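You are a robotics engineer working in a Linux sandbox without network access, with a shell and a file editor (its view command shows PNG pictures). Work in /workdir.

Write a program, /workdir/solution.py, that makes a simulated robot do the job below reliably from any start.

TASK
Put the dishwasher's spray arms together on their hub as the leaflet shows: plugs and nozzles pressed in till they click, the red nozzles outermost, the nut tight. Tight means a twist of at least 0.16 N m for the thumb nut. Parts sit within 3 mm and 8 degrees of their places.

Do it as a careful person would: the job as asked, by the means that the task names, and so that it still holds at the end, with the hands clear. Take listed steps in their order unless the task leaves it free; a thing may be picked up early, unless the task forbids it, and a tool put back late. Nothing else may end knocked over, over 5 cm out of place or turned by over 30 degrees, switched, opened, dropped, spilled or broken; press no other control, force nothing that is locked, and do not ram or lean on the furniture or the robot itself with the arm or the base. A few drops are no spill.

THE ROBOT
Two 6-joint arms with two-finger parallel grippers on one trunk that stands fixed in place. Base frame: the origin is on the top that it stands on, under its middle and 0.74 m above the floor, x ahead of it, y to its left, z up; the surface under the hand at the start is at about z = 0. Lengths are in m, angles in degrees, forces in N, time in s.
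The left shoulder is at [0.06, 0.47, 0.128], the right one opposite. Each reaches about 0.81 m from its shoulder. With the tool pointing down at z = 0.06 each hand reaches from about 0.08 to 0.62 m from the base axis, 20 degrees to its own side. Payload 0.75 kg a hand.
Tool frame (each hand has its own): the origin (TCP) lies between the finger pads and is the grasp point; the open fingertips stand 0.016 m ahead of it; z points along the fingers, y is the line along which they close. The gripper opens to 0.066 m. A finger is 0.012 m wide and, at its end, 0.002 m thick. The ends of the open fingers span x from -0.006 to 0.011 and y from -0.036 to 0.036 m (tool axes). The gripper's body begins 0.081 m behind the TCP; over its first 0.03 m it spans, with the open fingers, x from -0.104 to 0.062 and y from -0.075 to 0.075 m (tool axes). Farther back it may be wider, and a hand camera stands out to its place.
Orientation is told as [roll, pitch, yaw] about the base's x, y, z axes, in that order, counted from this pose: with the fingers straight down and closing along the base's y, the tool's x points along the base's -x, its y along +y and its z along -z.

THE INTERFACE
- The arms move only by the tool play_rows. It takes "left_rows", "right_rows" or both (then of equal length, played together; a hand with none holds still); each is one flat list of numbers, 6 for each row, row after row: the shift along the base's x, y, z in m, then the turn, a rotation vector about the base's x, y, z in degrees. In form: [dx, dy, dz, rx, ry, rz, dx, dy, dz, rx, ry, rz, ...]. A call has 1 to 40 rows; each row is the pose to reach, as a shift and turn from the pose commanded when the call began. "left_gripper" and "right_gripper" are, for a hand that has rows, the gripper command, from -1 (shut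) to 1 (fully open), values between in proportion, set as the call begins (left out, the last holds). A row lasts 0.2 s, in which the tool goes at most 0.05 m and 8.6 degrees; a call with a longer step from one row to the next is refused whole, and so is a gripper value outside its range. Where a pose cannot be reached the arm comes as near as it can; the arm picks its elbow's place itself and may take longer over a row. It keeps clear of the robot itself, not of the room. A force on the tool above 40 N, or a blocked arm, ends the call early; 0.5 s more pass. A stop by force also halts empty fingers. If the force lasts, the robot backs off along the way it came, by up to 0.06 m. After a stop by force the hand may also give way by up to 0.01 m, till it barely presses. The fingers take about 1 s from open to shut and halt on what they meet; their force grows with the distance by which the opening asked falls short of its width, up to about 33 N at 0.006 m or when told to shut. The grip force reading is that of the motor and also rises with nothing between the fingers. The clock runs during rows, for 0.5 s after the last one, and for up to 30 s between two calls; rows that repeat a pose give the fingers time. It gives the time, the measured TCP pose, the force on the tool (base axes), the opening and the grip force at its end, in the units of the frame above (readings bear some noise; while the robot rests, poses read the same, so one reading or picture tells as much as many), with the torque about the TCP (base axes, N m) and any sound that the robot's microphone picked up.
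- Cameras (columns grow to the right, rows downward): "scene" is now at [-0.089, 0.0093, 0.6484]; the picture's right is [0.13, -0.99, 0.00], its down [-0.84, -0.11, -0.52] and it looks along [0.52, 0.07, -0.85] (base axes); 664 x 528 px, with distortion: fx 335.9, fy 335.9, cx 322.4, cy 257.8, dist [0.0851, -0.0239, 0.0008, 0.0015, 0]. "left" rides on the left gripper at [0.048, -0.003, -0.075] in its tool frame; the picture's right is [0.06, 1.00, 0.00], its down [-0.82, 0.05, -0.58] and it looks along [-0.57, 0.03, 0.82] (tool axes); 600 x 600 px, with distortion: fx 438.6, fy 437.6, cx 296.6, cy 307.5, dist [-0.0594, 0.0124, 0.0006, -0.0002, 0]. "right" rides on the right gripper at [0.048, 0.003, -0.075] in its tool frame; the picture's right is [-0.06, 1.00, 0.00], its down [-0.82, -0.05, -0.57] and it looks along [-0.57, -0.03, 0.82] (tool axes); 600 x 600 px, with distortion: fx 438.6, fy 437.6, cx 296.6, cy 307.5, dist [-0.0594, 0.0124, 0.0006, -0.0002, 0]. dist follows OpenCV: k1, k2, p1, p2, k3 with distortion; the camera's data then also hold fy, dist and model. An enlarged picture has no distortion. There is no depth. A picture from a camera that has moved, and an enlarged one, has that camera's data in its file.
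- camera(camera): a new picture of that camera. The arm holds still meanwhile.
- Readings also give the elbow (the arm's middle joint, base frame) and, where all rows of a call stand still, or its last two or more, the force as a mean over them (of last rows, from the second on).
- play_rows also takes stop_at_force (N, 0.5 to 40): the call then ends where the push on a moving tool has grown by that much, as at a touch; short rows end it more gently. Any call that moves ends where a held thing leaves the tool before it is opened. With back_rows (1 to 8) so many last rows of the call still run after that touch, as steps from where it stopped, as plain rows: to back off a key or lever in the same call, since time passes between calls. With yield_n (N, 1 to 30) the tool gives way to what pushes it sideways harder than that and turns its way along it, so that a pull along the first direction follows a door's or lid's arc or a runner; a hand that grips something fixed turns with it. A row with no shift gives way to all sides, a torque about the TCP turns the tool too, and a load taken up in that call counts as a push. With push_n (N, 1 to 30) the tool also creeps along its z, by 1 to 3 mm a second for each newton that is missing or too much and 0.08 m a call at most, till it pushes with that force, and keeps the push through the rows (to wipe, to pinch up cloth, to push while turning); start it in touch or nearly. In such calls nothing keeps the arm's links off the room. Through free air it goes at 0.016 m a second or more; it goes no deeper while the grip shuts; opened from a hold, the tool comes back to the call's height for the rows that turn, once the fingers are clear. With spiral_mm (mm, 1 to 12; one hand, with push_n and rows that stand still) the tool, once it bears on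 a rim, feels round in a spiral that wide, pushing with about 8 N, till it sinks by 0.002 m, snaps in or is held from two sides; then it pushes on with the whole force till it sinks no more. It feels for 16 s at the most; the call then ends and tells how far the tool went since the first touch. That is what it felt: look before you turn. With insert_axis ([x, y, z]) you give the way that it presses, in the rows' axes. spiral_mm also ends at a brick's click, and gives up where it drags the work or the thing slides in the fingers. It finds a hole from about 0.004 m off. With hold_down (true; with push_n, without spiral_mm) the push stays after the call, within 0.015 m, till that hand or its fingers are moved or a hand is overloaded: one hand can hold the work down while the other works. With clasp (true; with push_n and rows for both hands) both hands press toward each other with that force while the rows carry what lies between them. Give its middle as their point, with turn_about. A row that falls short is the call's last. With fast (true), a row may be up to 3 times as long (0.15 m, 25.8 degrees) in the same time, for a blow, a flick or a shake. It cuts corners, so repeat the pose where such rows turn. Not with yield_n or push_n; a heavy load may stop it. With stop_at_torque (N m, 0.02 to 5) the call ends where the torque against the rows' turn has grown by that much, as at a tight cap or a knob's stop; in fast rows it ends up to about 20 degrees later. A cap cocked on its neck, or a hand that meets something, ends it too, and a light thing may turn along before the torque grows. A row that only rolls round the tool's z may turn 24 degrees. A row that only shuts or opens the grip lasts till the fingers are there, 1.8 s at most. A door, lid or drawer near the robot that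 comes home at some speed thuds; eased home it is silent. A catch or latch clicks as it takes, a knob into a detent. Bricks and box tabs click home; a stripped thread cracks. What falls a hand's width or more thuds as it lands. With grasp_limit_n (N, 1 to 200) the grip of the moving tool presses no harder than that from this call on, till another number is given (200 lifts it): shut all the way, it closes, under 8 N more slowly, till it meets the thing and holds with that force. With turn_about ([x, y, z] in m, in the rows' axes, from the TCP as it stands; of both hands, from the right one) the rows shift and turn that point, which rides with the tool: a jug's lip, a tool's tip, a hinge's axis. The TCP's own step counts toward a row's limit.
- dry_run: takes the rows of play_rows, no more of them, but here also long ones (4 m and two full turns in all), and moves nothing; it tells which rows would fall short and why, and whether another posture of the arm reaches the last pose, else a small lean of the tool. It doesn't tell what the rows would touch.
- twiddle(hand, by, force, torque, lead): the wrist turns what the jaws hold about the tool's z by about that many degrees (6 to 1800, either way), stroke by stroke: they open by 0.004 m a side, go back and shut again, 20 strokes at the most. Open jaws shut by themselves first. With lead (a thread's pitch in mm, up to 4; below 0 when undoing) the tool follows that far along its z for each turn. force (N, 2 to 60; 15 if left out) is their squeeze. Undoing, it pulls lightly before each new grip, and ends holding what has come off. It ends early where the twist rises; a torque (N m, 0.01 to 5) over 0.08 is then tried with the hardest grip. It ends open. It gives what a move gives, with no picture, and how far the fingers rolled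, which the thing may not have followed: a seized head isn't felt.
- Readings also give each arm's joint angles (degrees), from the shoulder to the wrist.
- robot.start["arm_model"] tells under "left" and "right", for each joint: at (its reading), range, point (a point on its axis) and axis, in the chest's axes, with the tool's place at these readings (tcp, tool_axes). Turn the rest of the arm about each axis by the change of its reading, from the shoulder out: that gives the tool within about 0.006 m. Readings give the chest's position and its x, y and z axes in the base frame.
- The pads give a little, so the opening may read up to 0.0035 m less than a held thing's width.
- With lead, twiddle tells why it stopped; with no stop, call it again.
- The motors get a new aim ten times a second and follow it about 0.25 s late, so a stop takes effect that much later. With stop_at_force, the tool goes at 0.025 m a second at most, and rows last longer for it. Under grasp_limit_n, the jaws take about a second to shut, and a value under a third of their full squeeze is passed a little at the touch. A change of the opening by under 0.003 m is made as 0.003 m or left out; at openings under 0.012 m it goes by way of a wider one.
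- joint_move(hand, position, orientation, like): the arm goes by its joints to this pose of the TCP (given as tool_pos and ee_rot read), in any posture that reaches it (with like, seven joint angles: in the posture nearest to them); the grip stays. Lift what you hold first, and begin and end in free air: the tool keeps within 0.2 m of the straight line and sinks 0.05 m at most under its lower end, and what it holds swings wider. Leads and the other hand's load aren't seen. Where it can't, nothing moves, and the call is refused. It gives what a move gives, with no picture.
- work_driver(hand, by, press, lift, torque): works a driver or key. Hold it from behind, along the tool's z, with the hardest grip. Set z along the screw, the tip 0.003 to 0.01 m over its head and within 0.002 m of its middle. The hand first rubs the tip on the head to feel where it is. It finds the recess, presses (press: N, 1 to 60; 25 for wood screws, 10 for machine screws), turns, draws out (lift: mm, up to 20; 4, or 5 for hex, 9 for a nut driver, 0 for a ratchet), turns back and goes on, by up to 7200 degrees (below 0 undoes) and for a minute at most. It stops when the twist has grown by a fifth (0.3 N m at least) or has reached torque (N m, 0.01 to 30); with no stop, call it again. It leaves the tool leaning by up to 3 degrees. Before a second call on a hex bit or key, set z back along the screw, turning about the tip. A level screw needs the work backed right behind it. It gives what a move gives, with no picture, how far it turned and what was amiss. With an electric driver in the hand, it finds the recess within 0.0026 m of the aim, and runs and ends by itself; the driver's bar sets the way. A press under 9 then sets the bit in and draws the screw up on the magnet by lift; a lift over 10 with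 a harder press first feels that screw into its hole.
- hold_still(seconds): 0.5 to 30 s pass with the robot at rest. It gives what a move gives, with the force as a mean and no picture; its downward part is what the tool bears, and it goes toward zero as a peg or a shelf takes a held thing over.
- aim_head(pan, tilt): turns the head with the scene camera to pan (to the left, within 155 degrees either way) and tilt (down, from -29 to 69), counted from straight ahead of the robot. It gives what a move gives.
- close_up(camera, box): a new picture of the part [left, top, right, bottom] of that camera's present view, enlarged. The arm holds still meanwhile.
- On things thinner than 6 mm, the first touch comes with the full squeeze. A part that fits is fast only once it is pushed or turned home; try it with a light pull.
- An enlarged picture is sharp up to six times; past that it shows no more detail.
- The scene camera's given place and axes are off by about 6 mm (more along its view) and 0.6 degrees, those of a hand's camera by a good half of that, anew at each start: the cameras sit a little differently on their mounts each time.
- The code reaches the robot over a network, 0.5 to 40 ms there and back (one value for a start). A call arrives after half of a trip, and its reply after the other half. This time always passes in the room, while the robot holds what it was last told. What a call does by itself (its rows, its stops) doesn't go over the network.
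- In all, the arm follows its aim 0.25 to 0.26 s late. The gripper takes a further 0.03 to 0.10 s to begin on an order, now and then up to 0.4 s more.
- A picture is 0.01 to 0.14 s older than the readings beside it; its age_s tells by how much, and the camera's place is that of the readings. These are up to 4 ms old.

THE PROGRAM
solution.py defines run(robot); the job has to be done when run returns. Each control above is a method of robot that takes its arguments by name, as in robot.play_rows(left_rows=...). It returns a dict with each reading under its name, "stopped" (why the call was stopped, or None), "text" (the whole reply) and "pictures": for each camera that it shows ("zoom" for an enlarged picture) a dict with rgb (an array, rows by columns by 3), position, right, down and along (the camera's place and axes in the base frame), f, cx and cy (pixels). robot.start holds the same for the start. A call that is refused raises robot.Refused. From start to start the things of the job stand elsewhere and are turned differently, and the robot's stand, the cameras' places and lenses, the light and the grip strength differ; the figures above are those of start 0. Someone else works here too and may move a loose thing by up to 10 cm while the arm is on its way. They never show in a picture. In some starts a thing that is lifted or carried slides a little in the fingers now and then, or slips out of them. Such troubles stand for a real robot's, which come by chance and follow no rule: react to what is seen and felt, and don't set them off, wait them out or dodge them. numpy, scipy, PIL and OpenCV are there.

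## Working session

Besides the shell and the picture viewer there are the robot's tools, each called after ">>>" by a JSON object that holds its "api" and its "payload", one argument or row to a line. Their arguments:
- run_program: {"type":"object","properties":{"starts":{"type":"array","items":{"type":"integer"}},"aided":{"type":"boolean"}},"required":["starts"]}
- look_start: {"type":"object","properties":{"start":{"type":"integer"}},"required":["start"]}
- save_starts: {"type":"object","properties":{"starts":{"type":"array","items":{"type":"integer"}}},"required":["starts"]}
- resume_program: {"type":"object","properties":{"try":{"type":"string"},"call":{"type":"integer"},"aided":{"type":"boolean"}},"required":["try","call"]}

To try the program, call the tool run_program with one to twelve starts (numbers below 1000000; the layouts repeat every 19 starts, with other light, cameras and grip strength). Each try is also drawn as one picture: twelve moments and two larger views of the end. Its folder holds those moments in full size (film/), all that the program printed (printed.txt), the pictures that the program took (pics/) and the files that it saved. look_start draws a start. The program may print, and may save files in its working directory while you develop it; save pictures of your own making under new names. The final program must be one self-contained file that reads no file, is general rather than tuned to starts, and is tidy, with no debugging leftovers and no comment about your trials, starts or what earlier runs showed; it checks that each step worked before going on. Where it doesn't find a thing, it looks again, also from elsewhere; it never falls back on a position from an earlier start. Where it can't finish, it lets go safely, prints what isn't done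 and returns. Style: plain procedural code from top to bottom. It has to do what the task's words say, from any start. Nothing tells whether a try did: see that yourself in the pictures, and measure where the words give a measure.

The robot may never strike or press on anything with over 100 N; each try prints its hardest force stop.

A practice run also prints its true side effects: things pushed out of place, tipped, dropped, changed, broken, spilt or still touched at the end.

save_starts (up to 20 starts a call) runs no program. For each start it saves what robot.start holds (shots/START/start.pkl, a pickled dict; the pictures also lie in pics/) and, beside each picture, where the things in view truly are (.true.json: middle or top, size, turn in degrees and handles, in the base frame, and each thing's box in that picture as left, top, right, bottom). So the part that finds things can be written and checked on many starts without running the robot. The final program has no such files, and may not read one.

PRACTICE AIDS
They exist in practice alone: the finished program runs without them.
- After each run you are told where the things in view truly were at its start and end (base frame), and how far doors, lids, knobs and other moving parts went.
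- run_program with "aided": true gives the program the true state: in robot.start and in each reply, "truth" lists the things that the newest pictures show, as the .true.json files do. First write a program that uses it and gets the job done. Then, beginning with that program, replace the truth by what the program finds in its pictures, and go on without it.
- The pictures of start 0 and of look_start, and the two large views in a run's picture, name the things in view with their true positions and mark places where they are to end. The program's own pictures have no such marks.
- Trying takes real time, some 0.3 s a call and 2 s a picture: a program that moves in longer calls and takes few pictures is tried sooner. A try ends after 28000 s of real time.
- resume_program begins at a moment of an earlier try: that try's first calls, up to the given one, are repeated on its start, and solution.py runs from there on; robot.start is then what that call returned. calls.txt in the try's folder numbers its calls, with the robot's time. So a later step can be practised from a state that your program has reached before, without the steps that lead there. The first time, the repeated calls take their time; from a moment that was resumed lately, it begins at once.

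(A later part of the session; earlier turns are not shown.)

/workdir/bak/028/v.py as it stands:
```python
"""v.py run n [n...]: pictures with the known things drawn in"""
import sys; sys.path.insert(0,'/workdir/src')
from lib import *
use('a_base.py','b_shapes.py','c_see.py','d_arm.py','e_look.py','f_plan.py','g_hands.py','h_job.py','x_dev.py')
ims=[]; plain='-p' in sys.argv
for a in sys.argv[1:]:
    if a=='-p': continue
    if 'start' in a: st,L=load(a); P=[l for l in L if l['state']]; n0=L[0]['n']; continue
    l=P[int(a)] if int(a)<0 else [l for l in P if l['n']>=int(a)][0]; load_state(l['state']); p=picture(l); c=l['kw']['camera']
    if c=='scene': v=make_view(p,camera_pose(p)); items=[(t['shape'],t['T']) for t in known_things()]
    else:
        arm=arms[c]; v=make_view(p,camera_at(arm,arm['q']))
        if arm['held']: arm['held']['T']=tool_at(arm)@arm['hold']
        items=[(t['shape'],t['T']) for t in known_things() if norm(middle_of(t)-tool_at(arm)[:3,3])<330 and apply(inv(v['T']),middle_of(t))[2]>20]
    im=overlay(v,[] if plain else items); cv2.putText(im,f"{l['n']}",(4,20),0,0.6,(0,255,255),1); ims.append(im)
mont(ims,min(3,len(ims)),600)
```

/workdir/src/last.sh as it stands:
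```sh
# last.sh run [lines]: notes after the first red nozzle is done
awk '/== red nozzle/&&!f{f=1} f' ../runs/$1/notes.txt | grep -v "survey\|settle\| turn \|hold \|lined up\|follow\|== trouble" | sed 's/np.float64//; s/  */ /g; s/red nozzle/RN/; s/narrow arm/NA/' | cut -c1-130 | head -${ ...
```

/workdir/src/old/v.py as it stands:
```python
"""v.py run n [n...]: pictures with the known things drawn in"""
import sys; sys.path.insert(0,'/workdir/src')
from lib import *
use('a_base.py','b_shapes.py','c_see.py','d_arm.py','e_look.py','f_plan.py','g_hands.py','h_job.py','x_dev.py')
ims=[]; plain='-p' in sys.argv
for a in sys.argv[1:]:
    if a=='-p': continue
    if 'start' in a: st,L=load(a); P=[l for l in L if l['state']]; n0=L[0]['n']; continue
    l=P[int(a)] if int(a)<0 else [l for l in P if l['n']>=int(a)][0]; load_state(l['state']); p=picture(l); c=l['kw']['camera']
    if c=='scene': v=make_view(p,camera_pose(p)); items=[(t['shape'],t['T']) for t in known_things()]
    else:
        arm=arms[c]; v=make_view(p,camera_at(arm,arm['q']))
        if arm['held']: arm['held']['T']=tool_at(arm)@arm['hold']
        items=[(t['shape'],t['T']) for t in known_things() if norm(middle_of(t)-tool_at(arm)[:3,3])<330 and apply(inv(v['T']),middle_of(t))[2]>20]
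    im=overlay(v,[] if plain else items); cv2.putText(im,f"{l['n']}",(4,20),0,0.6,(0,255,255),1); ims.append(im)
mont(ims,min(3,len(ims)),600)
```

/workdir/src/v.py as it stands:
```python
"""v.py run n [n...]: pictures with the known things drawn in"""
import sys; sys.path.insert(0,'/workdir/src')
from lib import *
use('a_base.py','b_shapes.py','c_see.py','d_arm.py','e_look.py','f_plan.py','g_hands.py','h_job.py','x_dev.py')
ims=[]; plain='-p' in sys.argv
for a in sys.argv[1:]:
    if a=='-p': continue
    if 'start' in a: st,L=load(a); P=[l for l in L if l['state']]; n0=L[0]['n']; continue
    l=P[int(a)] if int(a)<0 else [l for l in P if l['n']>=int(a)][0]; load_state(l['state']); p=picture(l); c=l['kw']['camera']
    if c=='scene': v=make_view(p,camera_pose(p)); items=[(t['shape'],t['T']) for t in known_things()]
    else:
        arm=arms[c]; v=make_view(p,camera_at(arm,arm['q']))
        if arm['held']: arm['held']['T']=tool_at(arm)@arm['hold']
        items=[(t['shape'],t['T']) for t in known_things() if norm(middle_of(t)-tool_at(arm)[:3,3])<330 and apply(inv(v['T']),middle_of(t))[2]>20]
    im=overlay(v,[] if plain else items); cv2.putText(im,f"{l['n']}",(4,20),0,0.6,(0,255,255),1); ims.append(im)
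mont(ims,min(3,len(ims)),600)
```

```bash
cd /workdir/src; for s in 13 15 16 9 18; do echo "--- $s"; sh last.sh 029_start$s 90 | grep -v "hunt\|spot\|width"; done | cut -c1-110; python3 v.py 029_start11 574 586 029_start15 -1
```

```text
--- 13
 [512] == RN: call 512 t 845.2
 [513] grip RN right inf None
 [513] grip RN left inf None
 [513] rests [6.12 6.12 2.3 2.31 2.33 2.33 2.33 2.36 2.38 2.39 2.43 2.46]
 [529] grip RN right 9.56 ((45.28179620260286), array([-104.88, 12.93, 132.15, 44.57, 67.07, -130.1 ]))
 [547] in hole RN -120 [-0.02 0.01 6.58] [ 0.25 -0.8 1.38 0.03 -2.95 -0.38] 0.88 38
 [552] inspect RN [ 0.25 -0.18 5.43 4.16 1.31 -0. ] 0.9 72
 [557] press 8 [-0.54 -1.17 -0.11] [1.6, 2.7, 7.3] 0.0
 [558] press 12 [-1.24 -3.2 -2.32] [-0.6, -3.2, 8.5] 0.0
 [559] press 16 [-0.93 -1.84 -3.5 ] [-1.2, -4.3, 15.4] 0.0
 [560] press 20 [-1.46 -3.36 -4.11] [1.2, 7.5, 23.7] 0.0
 [561] press 24 [-1.46 -3.36 -4.51] [1.4, 0.0, 26.7] 0.0
 [562] press 28 [-1.56 -3.19 -4.71] [0.1, -0.2, 29.9] 0.0
 [563] press 32 [-1.9 -4.06 -5.61] [-1.0, -2.3, 33.3] 0.0
 [566] inspect RN [ 0.31 -0.15 3.56 1.53 -5.63 -0. ] 0.94 75
Trying again, as the RN did not click home.
 [574] inspect RN [ 0.27 -0.26 3.27 1.64 -5.73 0. ] 0.97 77
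 [578] press 8 [-0.09 -0. -0.4 ] [1.8, 10.1, 10.4] 0.0
 [579] press 12 [-0.1 -0.18 -0.61] [0.0, 0.2, 9.8] 0.0
 [580] press 16 [ 0.11 0.06 -1.69] [-0.4, -1.7, 12.8] 0.0
 [581] press 20 [-0.8 -1.49 -1.82] [0.0, 0.5, 14.7] 0.0
 [582] ['heard: snap']
 [582] press 24 [-1.28 -1.1 -6.46] [-1.3, -2.5, 19.3] 0.0
 [585] inspect RN [ 0.25 0. -0.55 2.57 -1.44 0. ] 0.95 76
 [585] == RN: call 585 t 978.6
The spray arms are put together.
calls 587 sim 986.6 real 1909
--- 15
 [547] == RN: call 547 t 893.7
 [547] grip RN right 18.46 ((36.7502112404747), array([ -49.16, 18.04, 116.11, 5.12, 82.97, -157.19]))
 [564] in hole RN -120 [ 1.51 -4.14 9.44] [-0.64 -0.27 0.71 -0.3 -3.26 -2.96] 0.76 16
 [575] in hole RN -120 [-0.83 -0.75 4.18] [ 0.74 0.17 -0.57 0.04 -0.4 -0.59] 0.55 17
 [591] in hole RN -120 [-0.77 0.26 6.67] [ 1.19 -0.02 -1.94 -0.15 -1.52 -0.18] 0.65 22
 [596] inspect RN [ 2.04 0.04 4.01 -5.35 -5.73 -0.01] 0.4 32
Trying again, as the RN is not on its seat.
 [604] inspect RN [-0.02 0.31 7.85 -5.71 0.38 0. ] 0.94 77
 [612] press 8 [ 1.65 -2.98 -1.53] [-1.0, -2.1, 6.6] 0.0
 [613] press 12 [ 1.6 -2.67 -2.65] [0.4, 6.6, 20.2] 0.0
 [614] press 16 [ 1.62 -3.04 -3.52] [-0.1, 8.3, 26.5] 0.0
 [615] press 20 [ 1.53 -3.5 -4.19] [-0.1, 10.7, 31.8] 0.0
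 [618] inspect RN [ 0.16 0.25 5.27 1.89 -6.85 0. ] 0.96 77
Trying again, as the RN did not click home.
 [648] inspect RN [-2.43 -0.51 3.46 0.58 6.83 0. ] 0.41 33
Trying again, as the RN is not on its seat.
 [656] inspect RN [ 0.01 0.25 5.34 1.91 -6.86 0. ] 0.96 77
 [662] press 8 [-0.72 -0.88 -0.71] [-2.3, -5.4, 4.6] 0.0
 [663] press 12 [-0.7 -0.97 -1.01] [0.4, 8.9, 11.3] 0.0
 [664] press 16 [-1.17 -1.97 -1.58] [-1.7, 6.5, 14.1] 0.0
 [665] press 20 [-1.19 -2.42 -2.12] [-1.3, 7.6, 22.3] 0.0
 [666] press 24 [-1.1 -2.58 -3.06] [-3.4, -5.1, 26.3] 0.0
 [667] press 28 [-1.13 -2.96 -3.64] [-2.3, 6.0, 31.9] 0.0
 [670] inspect RN [ 0.43 0.48 4.51 2.87 -8.4 0. ] 0.99 78
Trying again, as the RN did not click home.
 [700] inspect RN [-1.15 -0.67 5.24 -0.42 -2.35 -0. ] 0.55 44
 [707] press 8 [-1.42 -1.67 -1.32] [-1.7, 0.8, 8.5] 0.0
 [708] press 12 [-1.67 -1.56 -2.35] [-3.7, 2.2, 17.3] 0.0
 [709] press 16 [-2.03 -2.1 -3.47] [-3.5, 6.6, 26.1] 0.0
 [710] press 20 [-2.21 -2.7 -4.12] [-6.0, -0.8, 28.9] 0.0
 [711] press 24 [-2.38 -3.23 -4.67] [-6.7, 0.4, 35.8] 0.0
 [714] inspect RN [-0. 0.1 4.87 3.43 -3.31 -0. ] 0.95 76
Trying again, as the RN did not click home.
 [722] inspect RN [ 0.04 -0.07 4.34 2.88 -3.02 -0. ] 0.96 77
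 [729] press 8 [-1.27 -1.4 -0.95] [0.3, 3.4, 7.2] 0.0
 [730] press 12 [-3.43 -4.06 -1.73] [2.0, 11.7, 14.0] 0.0
 [731] press 16 [-3.96 -2.39 -3.3 ] [-0.6, -5.8, 15.5] 0.0
 [732] press 20 [-5.68 -5.53 -3.44] [1.4, -2.1, 16.5] 0.0
 [733] ['heard: snap']
 [733] press 24 [-6.14 -4.68 -7.94] [0.5, -2.5, 23.1] 0.0
 [736] inspect RN [ 0.12 -0.27 -0.7 -1.79 -1.13 0. ] 0.95 76
 [736] == RN: call 736 t 1203.5
The spray arms are put together.
calls 738 sim 1211.0 real 2447
--- 16
 [503] == RN: call 503 t 826.0
 [504] grip RN right 10.76 ((45.28179620260286), array([ -60.47, 16.58, 123.86, 27.45, 79.96, -138.65]))
 [524] in hole RN -120 [0.14 0. 5.9 ] [ 1.07 0.02 0.79 -0.08 -3.18 -0.08] 0.89 89
 [529] inspect RN [ 0.1 -0.01 6.08 2.37 1.18 -0. ] 0.91 73
 [535] press 8 [-1.31 -1.46 -1.99] [1.6, 6.2, 11.0] 0.0
 [536] press 12 [-2.13 -0.25 -3.28] [0.7, 0.1, 15.1] 0.0
 [537] press 16 [-3.08 -3.41 -3.47] [1.8, 6.9, 15.1] 0.0
 [538] press 20 [-3.72 -2.97 -4.43] [-0.5, -0.1, 22.2] 0.0
 [539] press 24 [-5.68 -2.21 -5.63] [0.2, -1.6, 26.2] 0.0
 [540] press 28 [-6.3 -2.29 -6.69] [1.4, 3.8, 33.0] 0.0
 [543] inspect RN [ 0.35 -0.01 3.07 3.2 -4.01 -0. ] 0.95 76
Trying again, as the RN did not click home.
 [551] inspect RN [ 0.17 0.09 3.5 3.1 -4.22 0. ] 0.99 78
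 [557] press 8 [-0.5 -0.6 -1. ] [1.1, 9.6, 10.6] 0.0
 [558] press 12 [-0.01 0.31 -1.5 ] [-0.9, -3.2, 9.9] 0.0
 [559] press 16 [-0.45 -0.71 -1.92] [2.7, 7.2, 13.1] 0.0
 [560] ['heard: snap']
 [560] press 20 [-0.5 -0.07 -6.5 ] [-2.0, -5.1, 15.6] 0.0
 [563] inspect RN [ 0.15 0.16 -0.66 1.91 -0.39 -0. ] 0.92 74
 [563] == RN: call 563 t 932.1
The spray arms are put together.
calls 565 sim 939.5 real 1871
--- 9
 [553] == RN: call 553 t 865.1
 [554] grip RN right 14.97 ((41.55384921953902), array([ -57.4 , 10.9 , 130.15, 13.75, 76.29, -126.04]))
 [573] in hole RN -120 [-0.24 -1.97 9.6 ] [ 0.52 -0.53 1.15 0.51 -3.12 -2.41] 0.88 46
Trying again, as there is no way to put the RN in place as it is held.
Trying again, as there is no way to put the RN in place as it is held.
 [591] grip RN right 9.39 ((44.0), array([-14.97, 24.93, 107.99, -51.18, 67.2 , 129.06]))
 [613] in hole RN -119 [ 0.7 10.28 6.2 ] [-0.44 0.46 1.41 1.91 -2.33 4.08] 0.74 17
 [636] in hole RN -119 [ 1.63 -0.19 11.32] [-1.3 -0.37 0.77 0.02 -3.72 -1.11] 0.95 19
 [650] in hole RN -119 [ 0.03 -0.13 6.97] [ 0.19 -0.54 0.37 -0.22 -3.62 -0.5 ] 0.92 24
 [655] inspect RN [ 0.17 -0.16 5.6 2.52 0.57 -0. ] 0.96 77
 [660] press 8 [ 0.2 -0.87 -1.86] [2.4, 9.8, 9.6] 0.0
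 [661] press 12 [ 0.21 -0.19 -3.1 ] [1.0, 2.8, 10.2] 0.0
 [662] press 16 [-0.48 -0.2 -6.86] [-1.3, -3.2, 12.0] 0.0
 [663] ['heard: snap']
 [663] press 20 [-1.09 -1.65 -7.79] [0.6, 4.0, 15.5] 0.0
 [666] inspect RN [ 0.19 0.07 -0.22 2.45 0.49 0. ] 0.95 76
 [666] == RN: call 666 t 1066.3
The spray arms are put together.
calls 668 sim 1073.5 real 2216
--- 18
 [527] == RN: call 527 t 831.2
 [528] grip RN right 15.74 ((41.55384921953902), array([ -33.25, 6.64, 139.14, -0.39, 72.2 , -143.88]))
 [549] in hole RN -120 [ 1.56 -3.05 8.18] [-0.04 -0. -0.18 0.62 0.16 -1.26] 0.88 15
Trying again, as there is no way to put the RN in place as it is held.
Trying again, as there is no way to put the RN in place as it is held.
 [566] grip RN right 8.86 ((44.0), array([-14.79, 29.71, 99.96, -43.17, 68.08, 128.65]))
 [582] in hole RN -120 [-0.06 0.02 5.19] [ 0.31 0.02 0.6 0.02 -3.37 -0.28] 0.94 88
 [587] inspect RN [ 0.24 -0.03 4.78 2.84 1.67 0. ] 0.94 74
 [592] press 8 [ 0.1 0. -0.2] [1.2, 5.4, 7.5] 0.0
 [593] press 12 [ 0.5 -0.66 -0.85] [-1.9, -6.4, 6.9] 0.0
 [594] press 16 [ 0.32 -1.01 -1.71] [1.2, 3.7, 12.0] 0.0
 [595] ['heard: snap']
 [595] press 20 [-1.48 -0.64 -7.57] [-0.8, -0.9, 16.9] 0.0
 [598] inspect RN [ 0.19 -0. -1.04 0.32 -0.13 0. ] 0.9 72
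 [598] == RN: call 598 t 964.1
The spray arms are put together.
calls 600 sim 971.0 real 1880
```

```bash
cd /workdir; mkdir -p bak/029; cp src/*.py src/*.sh bak/029/; wc -l src/[a-h]_*.py src/x_*.py; ls runs | tail -15
```

```text
   74 src/a_base.py
  107 src/b_shapes.py
  212 src/c_see.py
  292 src/d_arm.py
  299 src/e_look.py
  161 src/f_plan.py
  287 src/g_hands.py
  273 src/h_job.py
   32 src/x_collect.py
   33 src/x_collect2.py
   51 src/x_dev.py
   16 src/x_e1.py
   21 src/x_e2.py
   16 src/x_e3.py
   23 src/x_e4.py
   10 src/x_main.py
 1907 total
026_start9
027_start11
028_start11
029_start1
029_start11
029_start12
029_start13
029_start14
029_start15
029_start16
029_start17
029_start18
029_start5
029_start7
029_start9
```

```bash
cd /workdir/src; cat a_base.py b_shapes.py
```

```text
"""Put the dishwasher's spray arms together on their hub.

Lengths are in mm, angles in degrees and poses are 4 x 4 matrices in the base frame.
"""
from contextlib import suppress
from itertools import product

import cv2
import numpy as np
from numpy.linalg import inv, norm
from scipy.optimize import least_squares
from scipy.spatial import KDTree
from scipy.spatial.transform import Rotation


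class Trouble(Exception):
    """A step did not come out as it should."""


job = {}
arms = {}
things = []


# ---------------------------------------------------------------- geometry

def turn(x=0.0, y=0.0, z=0.0):
    return cv2.Rodrigues(np.radians([x, y, z]))[0]


def pose(place=(0, 0, 0), axes=np.eye(3)):
    T = np.eye(4)
    T[:3, :3], T[:3, 3] = axes, place
    return T


def nudge(change):
    return pose(change[:3], turn(*change[3:]))


def change_of(T):
    """The shift and rotation vector of a pose that is well short of a half turn."""
    axis = (T[[2, 0, 1], [1, 2, 0]] - T[[1, 2, 0], [2, 0, 1]]) / 2
    angle = np.arctan2(norm(axis), (T[0, 0] + T[1, 1] + T[2, 2] - 1) / 2)
    return np.concatenate([T[:3, 3], axis * np.degrees(angle) / max(norm(axis), 1e-12)])


def apply(T, points):
    return np.asarray(points, float) @ T[:3, :3].T + T[:3, 3]


def raised(T, height):
    return pose((0, 0, height)) @ T


def heading(vector):
    return np.degrees(np.arctan2(vector[1], vector[0]))


def wrap(angle, period=360):
    return (angle + period / 2) % period - period / 2


def tilt_of(T):
    return np.degrees(np.arccos(np.clip(T[2, 2], -1, 1)))


def on_its_side(T):
    return 45 < tilt_of(T) < 135


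def cheapest(options):
    """Of pairs of a cost and a choice, the one that costs least."""
    return min(options, key=lambda option: option[0], default=(np.inf, None))


# ---------------------------------------------------------------- what the parts look like

def make_shape(profile, rims=(), circles=(), faces=(), boxes=(), **facts):
    """A part that stands on its origin: a turned profile of (radius, height), more circles on
    its axis (rims) or elsewhere, flat outlines (faces) and solid boxes."""
    points, tangents = [], []
    for x, z, radius in [*[(0, z, radius) for radius, z in [*profile, *rims]], *circles]:
        ring = circle(1, count=int(np.clip(3 * radius, 12, 90)))
        points.append([x, 0, z] + radius * ring)
        tangents.append(np.cross([0, 0, 1], ring))
    for corners in faces:
        for a, b in zip(corners, np.roll(corners, 1, axis=0)):
            along, tangent = along_line(a, b)
            points.append(along)
            tangents.append(tangent)
    cones = [(*a, *b) for a, b in zip(profile, profile[1:]) if b[1] > a[1]]
    radius, height = np.max(profile, axis=0)
    solids = [np.vstack([circle(r0, z0), circle(r1, z1)]) for r0, z0, r1, z1 in cones]
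    solids += [np.array(np.meshgrid(*zip(low, high))).reshape(3, -1).T for low, high in boxes]
    return dict(points=np.vstack(points), tangents=np.vstack(tangents), cones=cones, boxes=boxes, solids=solids,
                radius=radius, height=height, step=np.clip(radius / 12, 1.5, 3)) | facts


def circle(radius, z=0, count=16):
    angles = np.linspace(0, 2 * np.pi, count, endpoint=False)
    return np.c_[radius * np.cos(angles), radius * np.sin(angles), np.full(count, z)]


def along_line(a, b):
    length = norm(b - a)
    count = int(np.clip(length / 1.5, 1, 60))
    parts = (np.arange(count)[:, None] + 0.5) / count
    return a + parts * (b - a), np.tile((b - a) / length, (count, 1))


def rectangle(length, width, x, z, angle=0):
    corners = np.array([[1, 1, 0], [-1, 1, 0], [-1, -1, 0], [1, -1, 0]]) * [length / 2, width / 2, 0]
    return apply(pose((x, 0, z), turn(z=angle)), corners)


def spray_arm(length, width, bottom, top, boss, holes, hole_radius, slots=(), **facts):
    return make_shape(
        [(boss[0], 0.4), boss], [(8.7, boss[1])],
        circles=[(side * x, top, hole_radius) for x in holes for side in (1, -1)],
        faces=[rectangle(length, width, 0, z) for z in (bottom, top)]
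        + [rectangle(4, 18, side * x, top + 0.5, angle) for x, angle in slots for side in (1, -1)],
        boxes=[((-length / 2, -width / 2, bottom), (length / 2, width / 2, top))],
        boss=make_shape([(boss[0], 0), boss], [(8.7, boss[1])], colour="steel", grip=boss[1]),
        colour="steel", zone="left", **facts)


def push_fit(stem, head, rims=(), **facts):
    """A plug or nozzle, and its head alone, which is all that shows while it stands in a hole."""
    return make_shape(stem + head, rims, head=make_shape(head, rims, **facts), entry=head[0][1], zone="right", **facts)


def finger_corners(width, side):
    corners = np.array([[-25.25, 6.5, -50], [-1.7, 0.07, 16.33], [8.36, 0.07, 16.06],
                        [8.36, 1.6, 16.06], [21.3, 31.4, -50]])
    return (corners + [0, width / 2, 0]) * [1, side, 1]


def finger_shape(width):
    edges = [along_line(c[k], c[k + 1]) for c in (finger_corners(width, 1), finger_corners(width, -1))
             for k in (0, 1, 3)]
    return dict(points=np.vstack([e[0] for e in edges]), tangents=np.vstack([e[1] for e in edges]),
                cones=[], boxes=[], radius=30, grip=0)


NOZZLE = [(3.7, 0), (5.1, 1.5), (5.1, 10.1)], [(8.47, 10.1), (8.47, 21.65), (5.53, 24.9)], [(1.45, 24.9)]
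HUB_FOOT = [(75, 3), (75, 11.7), (73, 13.6), (49.9, 13.6), (25.65, 29.2), (25.65, 49)]
SPINDLE = [(6.96, 49), (6.96, 128.6), (5.05, 130.8), (3.8, 130.8), (3.8, 143), (3, 144.8)]
SPINDLE_TOP, SPINDLE_STEP = 145, 130
STUD = make_shape([(radius, z - SPINDLE_TOP) for radius, z in SPINDLE[1:]], grip=0)

# grip is the height of the middle of a grip on the part, tips that of the fingertips in it, entry how far
# above its seat it first meets what it goes on, and ripple how far its rim waves in and out.
SHAPES = {
    "hub": make_shape(HUB_FOOT + SPINDLE, colour="steel", zone="middle", grip=0),
    "wide arm": spray_arm(280, 35.9, 4.5, 21.8, (24.95, 27.7), [118], 9.15, [(42, 20), (64, -20), (86, 35)],
                          height=28, grip=15, tips=6),
    "narrow arm": spray_arm(270, 21.95, 3.4, 18.8, (19.87, 21.66), [48, 84, 120], 5.28, height=22, grip=12, tips=4),
    "ring": make_shape([(23.9, 0.45), (23.9, 8.45)], [(7.25, 8.2)], colour="white", zone="left",
                       height=9, grip=5, tips=1.5, reversible=True),
    "spacer": make_shape([(15.86, 0.45), (15.86, 19.55)], [(8.68, 19.6)], colour="black", zone="left",
                         height=20, grip=10, tips=3, reversible=True),
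    "nut": make_shape([(11, 0), (11, 7.4), (16.4, 7.4), (16.4, 18.05)], [(4.4, 18.05)], colour="black", zone="right",
                      height=19, grip=12, tips=6.5, entry=14, ripple=0.47),
    "plug": push_fit([(7.6, 0), (9, 1.5), (9, 10.9)], [(13.72, 10.9), (13.72, 22.26), (12.65, 23.9)],
                     colour="yellow", grip=17, tips=13),
    "red nozzle": push_fit(*NOZZLE, colour="red", grip=16.5, tips=12.5),
    "white nozzle": push_fit(*NOZZLE, colour="white", grip=16.5, tips=12.5),
}

# The leaflet's order: each part, what it goes on, and its place along and above that.
LEAFLET = [
    ("ring", "hub", 0, 49),
    ("wide arm", "hub", 0, 58),
    *[("plug", "wide arm", x, 11.5) for x in (118, -118)],
    ("spacer", "hub", 0, 86),
    ("narrow arm", "hub", 0, 106),
    ("nut", "narrow arm", 0, 25),
    *[("white nozzle", "narrow arm", x, 9.8) for x in (48, -48, 84, -84)],
    *[("red nozzle", "narrow arm", x, 9.8) for x in (120, -120)],
]
```

```bash
cd /workdir/src; cat h_job.py
```

```text
# ---------------------------------------------------------------- the job

TRIES = 8
STROKE = 160
SNUG, TIGHT = 0.09, 0.25


def place_for_hub(hub):
    """The nearest place to slide the hub to where both hands work on it with ease."""
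    here = hub["T"][:3, 3]
    points = surroundings(here, *[thing for thing in things if thing["base"] or thing is hub])
    points = points[points[:, 2] < 40, :2]
    least = min(norm(points - here[:2], axis=1).min() - 1, 85)
    best = (np.inf, here)
    for place in [here * [1, 1, 0], *grid((250, -160), (340, 100), 10)]:
        way = np.linspace(here[:2], place[:2], 8)
        reach = {name: norm(place[:2] - arm["shoulder"][:2]) for name, arm in arms.items()}
        cost = max(reach["right"] - 485, 0) + max(reach["left"] - 560, 0) + 0.15 * norm(place - here)
        if cost < best[0] and norm(points - way[:, None], axis=2).min() > least:
            best = (cost, place)
    return best[1]


def spindle_grips(arm, hub, way):
    """Grips low on the bare spindle, each with its cost for dragging the hub this way."""
    low = max([49] + [thing["T"][2, 3] + thing["shape"]["height"] for thing in things if thing["base"] is hub])
    points = surroundings(hub["T"][:3, 3] + way, hub)
    for yaw in range(0, 360, 15) if low < 112 else ():
        for lean in (15, 25, 35):
            T = tool_pose(hub["T"][:3, 3] + [0, 0, low + 14], yaw, lean) @ pose((0, 0, 6))
            cost = sum(pose_cost(arm, pose(shift) @ T, points, 14, 40) for shift in (0 * way, way))
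            yield cost + 8 * (1 - (T[:3, 1] @ way / norm(way)) ** 2), arm, T


def centre_hub():
    """If the hub stands awkwardly, take it by its spindle and drag it to a better place."""
    hub = the("hub")
    place = place_for_hub(hub)
    way = (place - hub["T"][:3, 3]) * [1, 1, 0]
    free = [arm for arm in arms.values() if arm["calibrated"] and not arm["held"] and norm(way) > 15]
    options = [option for arm in free for option in spindle_grips(arm, hub, way) if option[0] < 2 * NO_ROOM]
    if not options:
        return
    _, arm, grip = cheapest(options)
    hold = inv(grip) @ hub["T"]
    make_room_for(arm)
    travel(arm, raised(grip, 175 - apply(grip, TIP)[2]), opening=FULL_OPENING)
    spot(look(arm), hub, 20)
    move(arm, hub["T"] @ inv(hold), stride=25, opening=40)
    set_fingers(arm, 0)
    note("spindle", arm["name"], arm["width"], way)
    if not 9 < arm["width"] < 17:
        raise Trouble("the fingers did not close on the spindle")
    goal, hold, drag = tool_at(arm), inv(tool_at(arm)) @ hub["T"], np.zeros(3)
    for _ in range(8):
        way = (place - (tool_at(arm) @ hold)[:3, 3]) * [1, 1, 0]
        if norm(way) < 8:
            break
        step = way * min(0.8, 60 / norm(way))
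        path = [joints_for(arm, T) for T in between(arm, goal, pose(step) @ goal, 6)]
        drags = np.linspace(drag, 3 * way / norm(way), len(path))
        drive(arm, path, push=drags, touching=True)
        goal, drag = pose(step) @ goal, drags[-1]
    relax(arm)
    shift_thing(hub, pose(((tool_at(arm) @ hold) - hub["T"])[:3, 3] * [1, 1, 0]) @ hub["T"])
    set_fingers(arm, FULL_OPENING)
    move(arm, raised(tool_at(arm), TRAVEL_HEIGHT - apply(tool_at(arm), TIP)[2]))
    spot(look(arm), hub, 20)


def start_in(arm):
    """Start the held part in its hole or on the spindle, and see that it has not caught on a rim.
    The spindle is hidden under the part, so the tries there step in and out along the arm's reach."""
    thing = arm["held"]
    on_hub = thing["goes on"] == "hub"
    outward = turn(z=bearing_of(arm, seat_of(thing)[:3, 3]))[:, 0]
    for step in -0.5, -1.5, 0.5, -0.5, -2.5, 1.5, -0.5:
        line_up(arm, outward * step * on_hub)
        hover, job["clicked"] = tool_at(arm), False
        dip(arm, height_over_seat(thing) - entry_of(thing) + rocking(thing) + 4, 0, foot_of(arm))
        dip(arm, 8 if on_hub else 4, 3, foot_of(arm))
        if job["clicked"]:
            return
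        view = look(arm)
        if "head" in thing["shape"]:
            if in_hole(view, thing):
                return
        else:
            if not on_hub:
                follow(view, the(thing["goes on"]))
            note("started", (inv(seat_of(thing)) @ thing["T"])[:3, 3], entry_of(thing))
            if height_over_seat(thing) < entry_of(thing) - (7 if on_hub else 4):
                return
        move(arm, raised(hover, 6), stride=8)
    raise Trouble(f"the {thing['kind']} does not go onto its seat")


def slide_down(arm):
    """Lower the held part along the spindle to its seat, in stages that show if it hangs."""
    thing = arm["held"]
    goal = raised(tool_at(arm), -height_over_seat(thing))
    for stage in (*range(int(height_over_seat(thing)) - 22, 5, -22), 0):
        path = [joints_for(arm, T) for T in between(arm, tool_at(arm), raised(goal, stage), 10)]
        if stage:
            drive(arm, path, touching=True)
        else:
            bear_down(arm, path, 3)
        check_grip(arm)
        note("stage", stage, (tool_at(arm) - goal)[:3, 3])
        if (tool_at(arm) - goal)[2, 3] > stage + 7:
            raise Trouble(f"the {thing['kind']} hangs on the spindle")


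def check_seat(arm, thing):
    travel(arm, viewpoint(arm, middle_of(thing), 20, 0, 0, 15), opening=FULL_OPENING)
    if abs(inspect(arm, thing)) > 4:
        raise Trouble(f"the {thing['kind']} is not down on its seat")


def press_home(arm, thing):
    """Check a plug or nozzle. If it has not clicked home yet, press on its head with the shut fingers."""
    def head():
        return pose(apply(thing["T"], [0, 0, thing["shape"]["height"]]))

    points = surroundings(middle_of(thing), thing)
    ways = [tool_pose((0, 0, 0), yaw, lean) @ pose((-4 * np.sign(lean), 0, 0)) for yaw in range(0, 360, 15) for lean in (0, 12, 24)]
    way = min(ways, key=lambda way: pose_cost(arm, head() @ way, points, 0, 0) + seat_cost(thing, head(), way)
              + tried_before(thing, way))
    thing["tried"].append(way)
    travel(arm, raised(head() @ way, 25), opening=40)
    if inspect(arm, thing) < 2.8 and job["clicked"]:
        return
    move(arm, raised(head() @ way, 12), opening=0)
    settle(arm, head() @ way, 0.7, gap=4)
    dip(arm, 4 + rocking(thing), 3)
    press(arm, 36)
    move(arm, raised(head() @ way, 25), stride=15, opening=40)
    if inspect(arm, thing) > (2.8 if job["clicked"] else 1.8):
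        raise Trouble(f"the {thing['kind']} did not click home")


def tighten(arm, nut):
    """Screw the nut down stroke by stroke: quickly while it is far from its seat, then feeling for the twist."""
    def upright_over_nut():
        T = pose(nut["T"][:3, 3] + [0, 0, 4.5 + TIP[2]], DOWN)
        return T @ pose(axes=turn(z=joints_for(arm, T)[5] - arm["q"][5]))

    travel(arm, raised(upright_over_nut(), 35), opening=46)
    inspect(arm, nut)
    move(arm, raised(upright_over_nut(), 10), stride=15)
    free, twist, snug_steps = [], 0, 0
    for _ in range(14):
        roll(arm, arm["q"][5] - STROKE)
        left = inspect(arm, nut, follow)
        settle(arm, upright_over_nut(), 0.7, np.zeros(3))
        set_fingers(arm, 0)
        if not 29 < arm["width"] < 36:
            raise Trouble("the fingers did not close on the nut")
        dip(arm, 0.5, 2)
        while arm["q"][5] > 2 - STROKE and twist < TIGHT and snug_steps < 12:
            felt = roll(arm, min(3 if twist > SNUG else 12 if left < 3.5 else 110, arm["q"][5] + STROKE))
            free += [felt] if len(free) < 5 else []
            twist = felt - min(np.median(free), 0.15)
            snug_steps = snug_steps + 1 if twist > SNUG else 0
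            if twist > 0.06 or left > 3.5: note("twist", arm["q"][5], felt, twist, arm["width"])
        set_fingers(arm, 46)
        if twist >= TIGHT or snug_steps >= 12:
            break
    move(arm, raised(tool_at(arm), 35), stride=12)
    if inspect(arm, nut) > 2.5 or twist < 0.2:
        raise Trouble("the nut is not tight")


def fit_part(thing):
    """Take a part from wherever it is now to the end of its step in the leaflet."""
    arm = arms[thing["hand"]]
    if thing["T"] is None:
        hunt(thing)
    if thing["T"] is None:
        thing.update(base=the(thing["goes on"]), T=seat_of(thing))
    if not thing["base"]:
        arm = arm if arm["held"] else fetch(thing)
        make_room_for(arm)
        start_in(arm)
        if thing["goes on"] == "hub":
            slide_down(arm)
        thing.update(base=the(thing["goes on"]), T=tool_at(arm) @ arm["hold"], tried=[])
        pressing = "head" in thing["shape"] and not job["clicked"] and tilt_of(tool_at(arm)) > 160
        let_go(arm, 28 * pressing)
        move(arm, backed_off(tool_at(arm), 25), stride=12)
    make_room_for(arm)
    finish = tighten if thing["kind"] == "nut" else press_home if "head" in thing["shape"] else check_seat
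    finish(arm, thing)
    thing["done"], job["clicked"] = True, False


def calibrate_next_arm():
    arm = min((arm for arm in arms.values() if not arm["calibrated"]),
              key=lambda arm: norm(arm["shoulder"] - the("hub")["T"][:3, 3]))
    make_room_for(arm)
    calibrate(arm)


def clear_hands(afresh):
    """After trouble, open empty fingers and draw both hands back. To start the step afresh,
    also put down what they hold and stop trusting that its part is on its seat."""
    for arm in arms.values():
        with suppress(Trouble):
            check_grip(arm)
        if not arm["held"] and arm["width"] < 55:
            set_fingers(arm, arm["width"] + 10)
        if arm["aim"] is None:
            take_command(arm)
        park(arm)
    for arm in arms.values():
        if arm["held"] and afresh:
            set_down(arm, rests_for(arm, arm["held"]))
            park(arm)
    for thing in things:
        if thing["base"] and not thing["done"]:
            thing.update(T=seat_of(thing), base=None if afresh else thing["base"])


def persist(step, *arguments):
    """Do a step. When it goes wrong, clear the hands, look over the table anew and try again."""
    for attempt in range(TRIES):
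        try:
            if attempt or "fixtures" not in job:
                clear_hands(afresh=attempt % 2 == 0)
                survey()
            if the("hub")["T"] is None:
                hunt(the("hub"))
            if the("hub")["T"] is None:
                raise Trouble("the hub is nowhere to be seen")
            centre_hub()
            return step(*arguments)
        except Trouble as trouble:
            print(f"Trying again, as {trouble}.")
            checkpoint("trouble")
    raise Trouble("the tries are used up")


def set_up(robot):
    job.clear()
    job.update(robot=robot, clicked=False)
    arms.update({name: set_up_arm(name, robot.start) for name in ("left", "right")})
    take_readings(robot.start)
    things[:] = [{"kind": kind, "shape": SHAPES[kind], "hand": SHAPES[kind]["zone"], "goes on": base,
                  "seat": pose((x, 0, z)), "T": None, "base": None, "done": base is None, "doubt": 8, "tried": []}
                 for kind, base, x, z in [("hub", None, 0, 0), *LEAFLET]]
    robot.aim_head(pan=0, tilt=56)


def run(robot):
    set_up(robot)
    try:
        while not all(arm["calibrated"] for arm in arms.values()):
            persist(calibrate_next_arm)
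            checkpoint("calibrated")
        for thing in things:
            if not thing["done"]:
                persist(fit_part, thing)
                checkpoint(thing["kind"])
    except Trouble as trouble:
        print(f"Giving up: {trouble}.")
    for _ in range(3):
        with suppress(Trouble):
            clear_hands(afresh=True)
            break
    undone = [thing["kind"] for thing in things if not thing["done"]]
    print("Not fitted: " + ", ".join(undone) if undone else "The spray arms are put together.")
```

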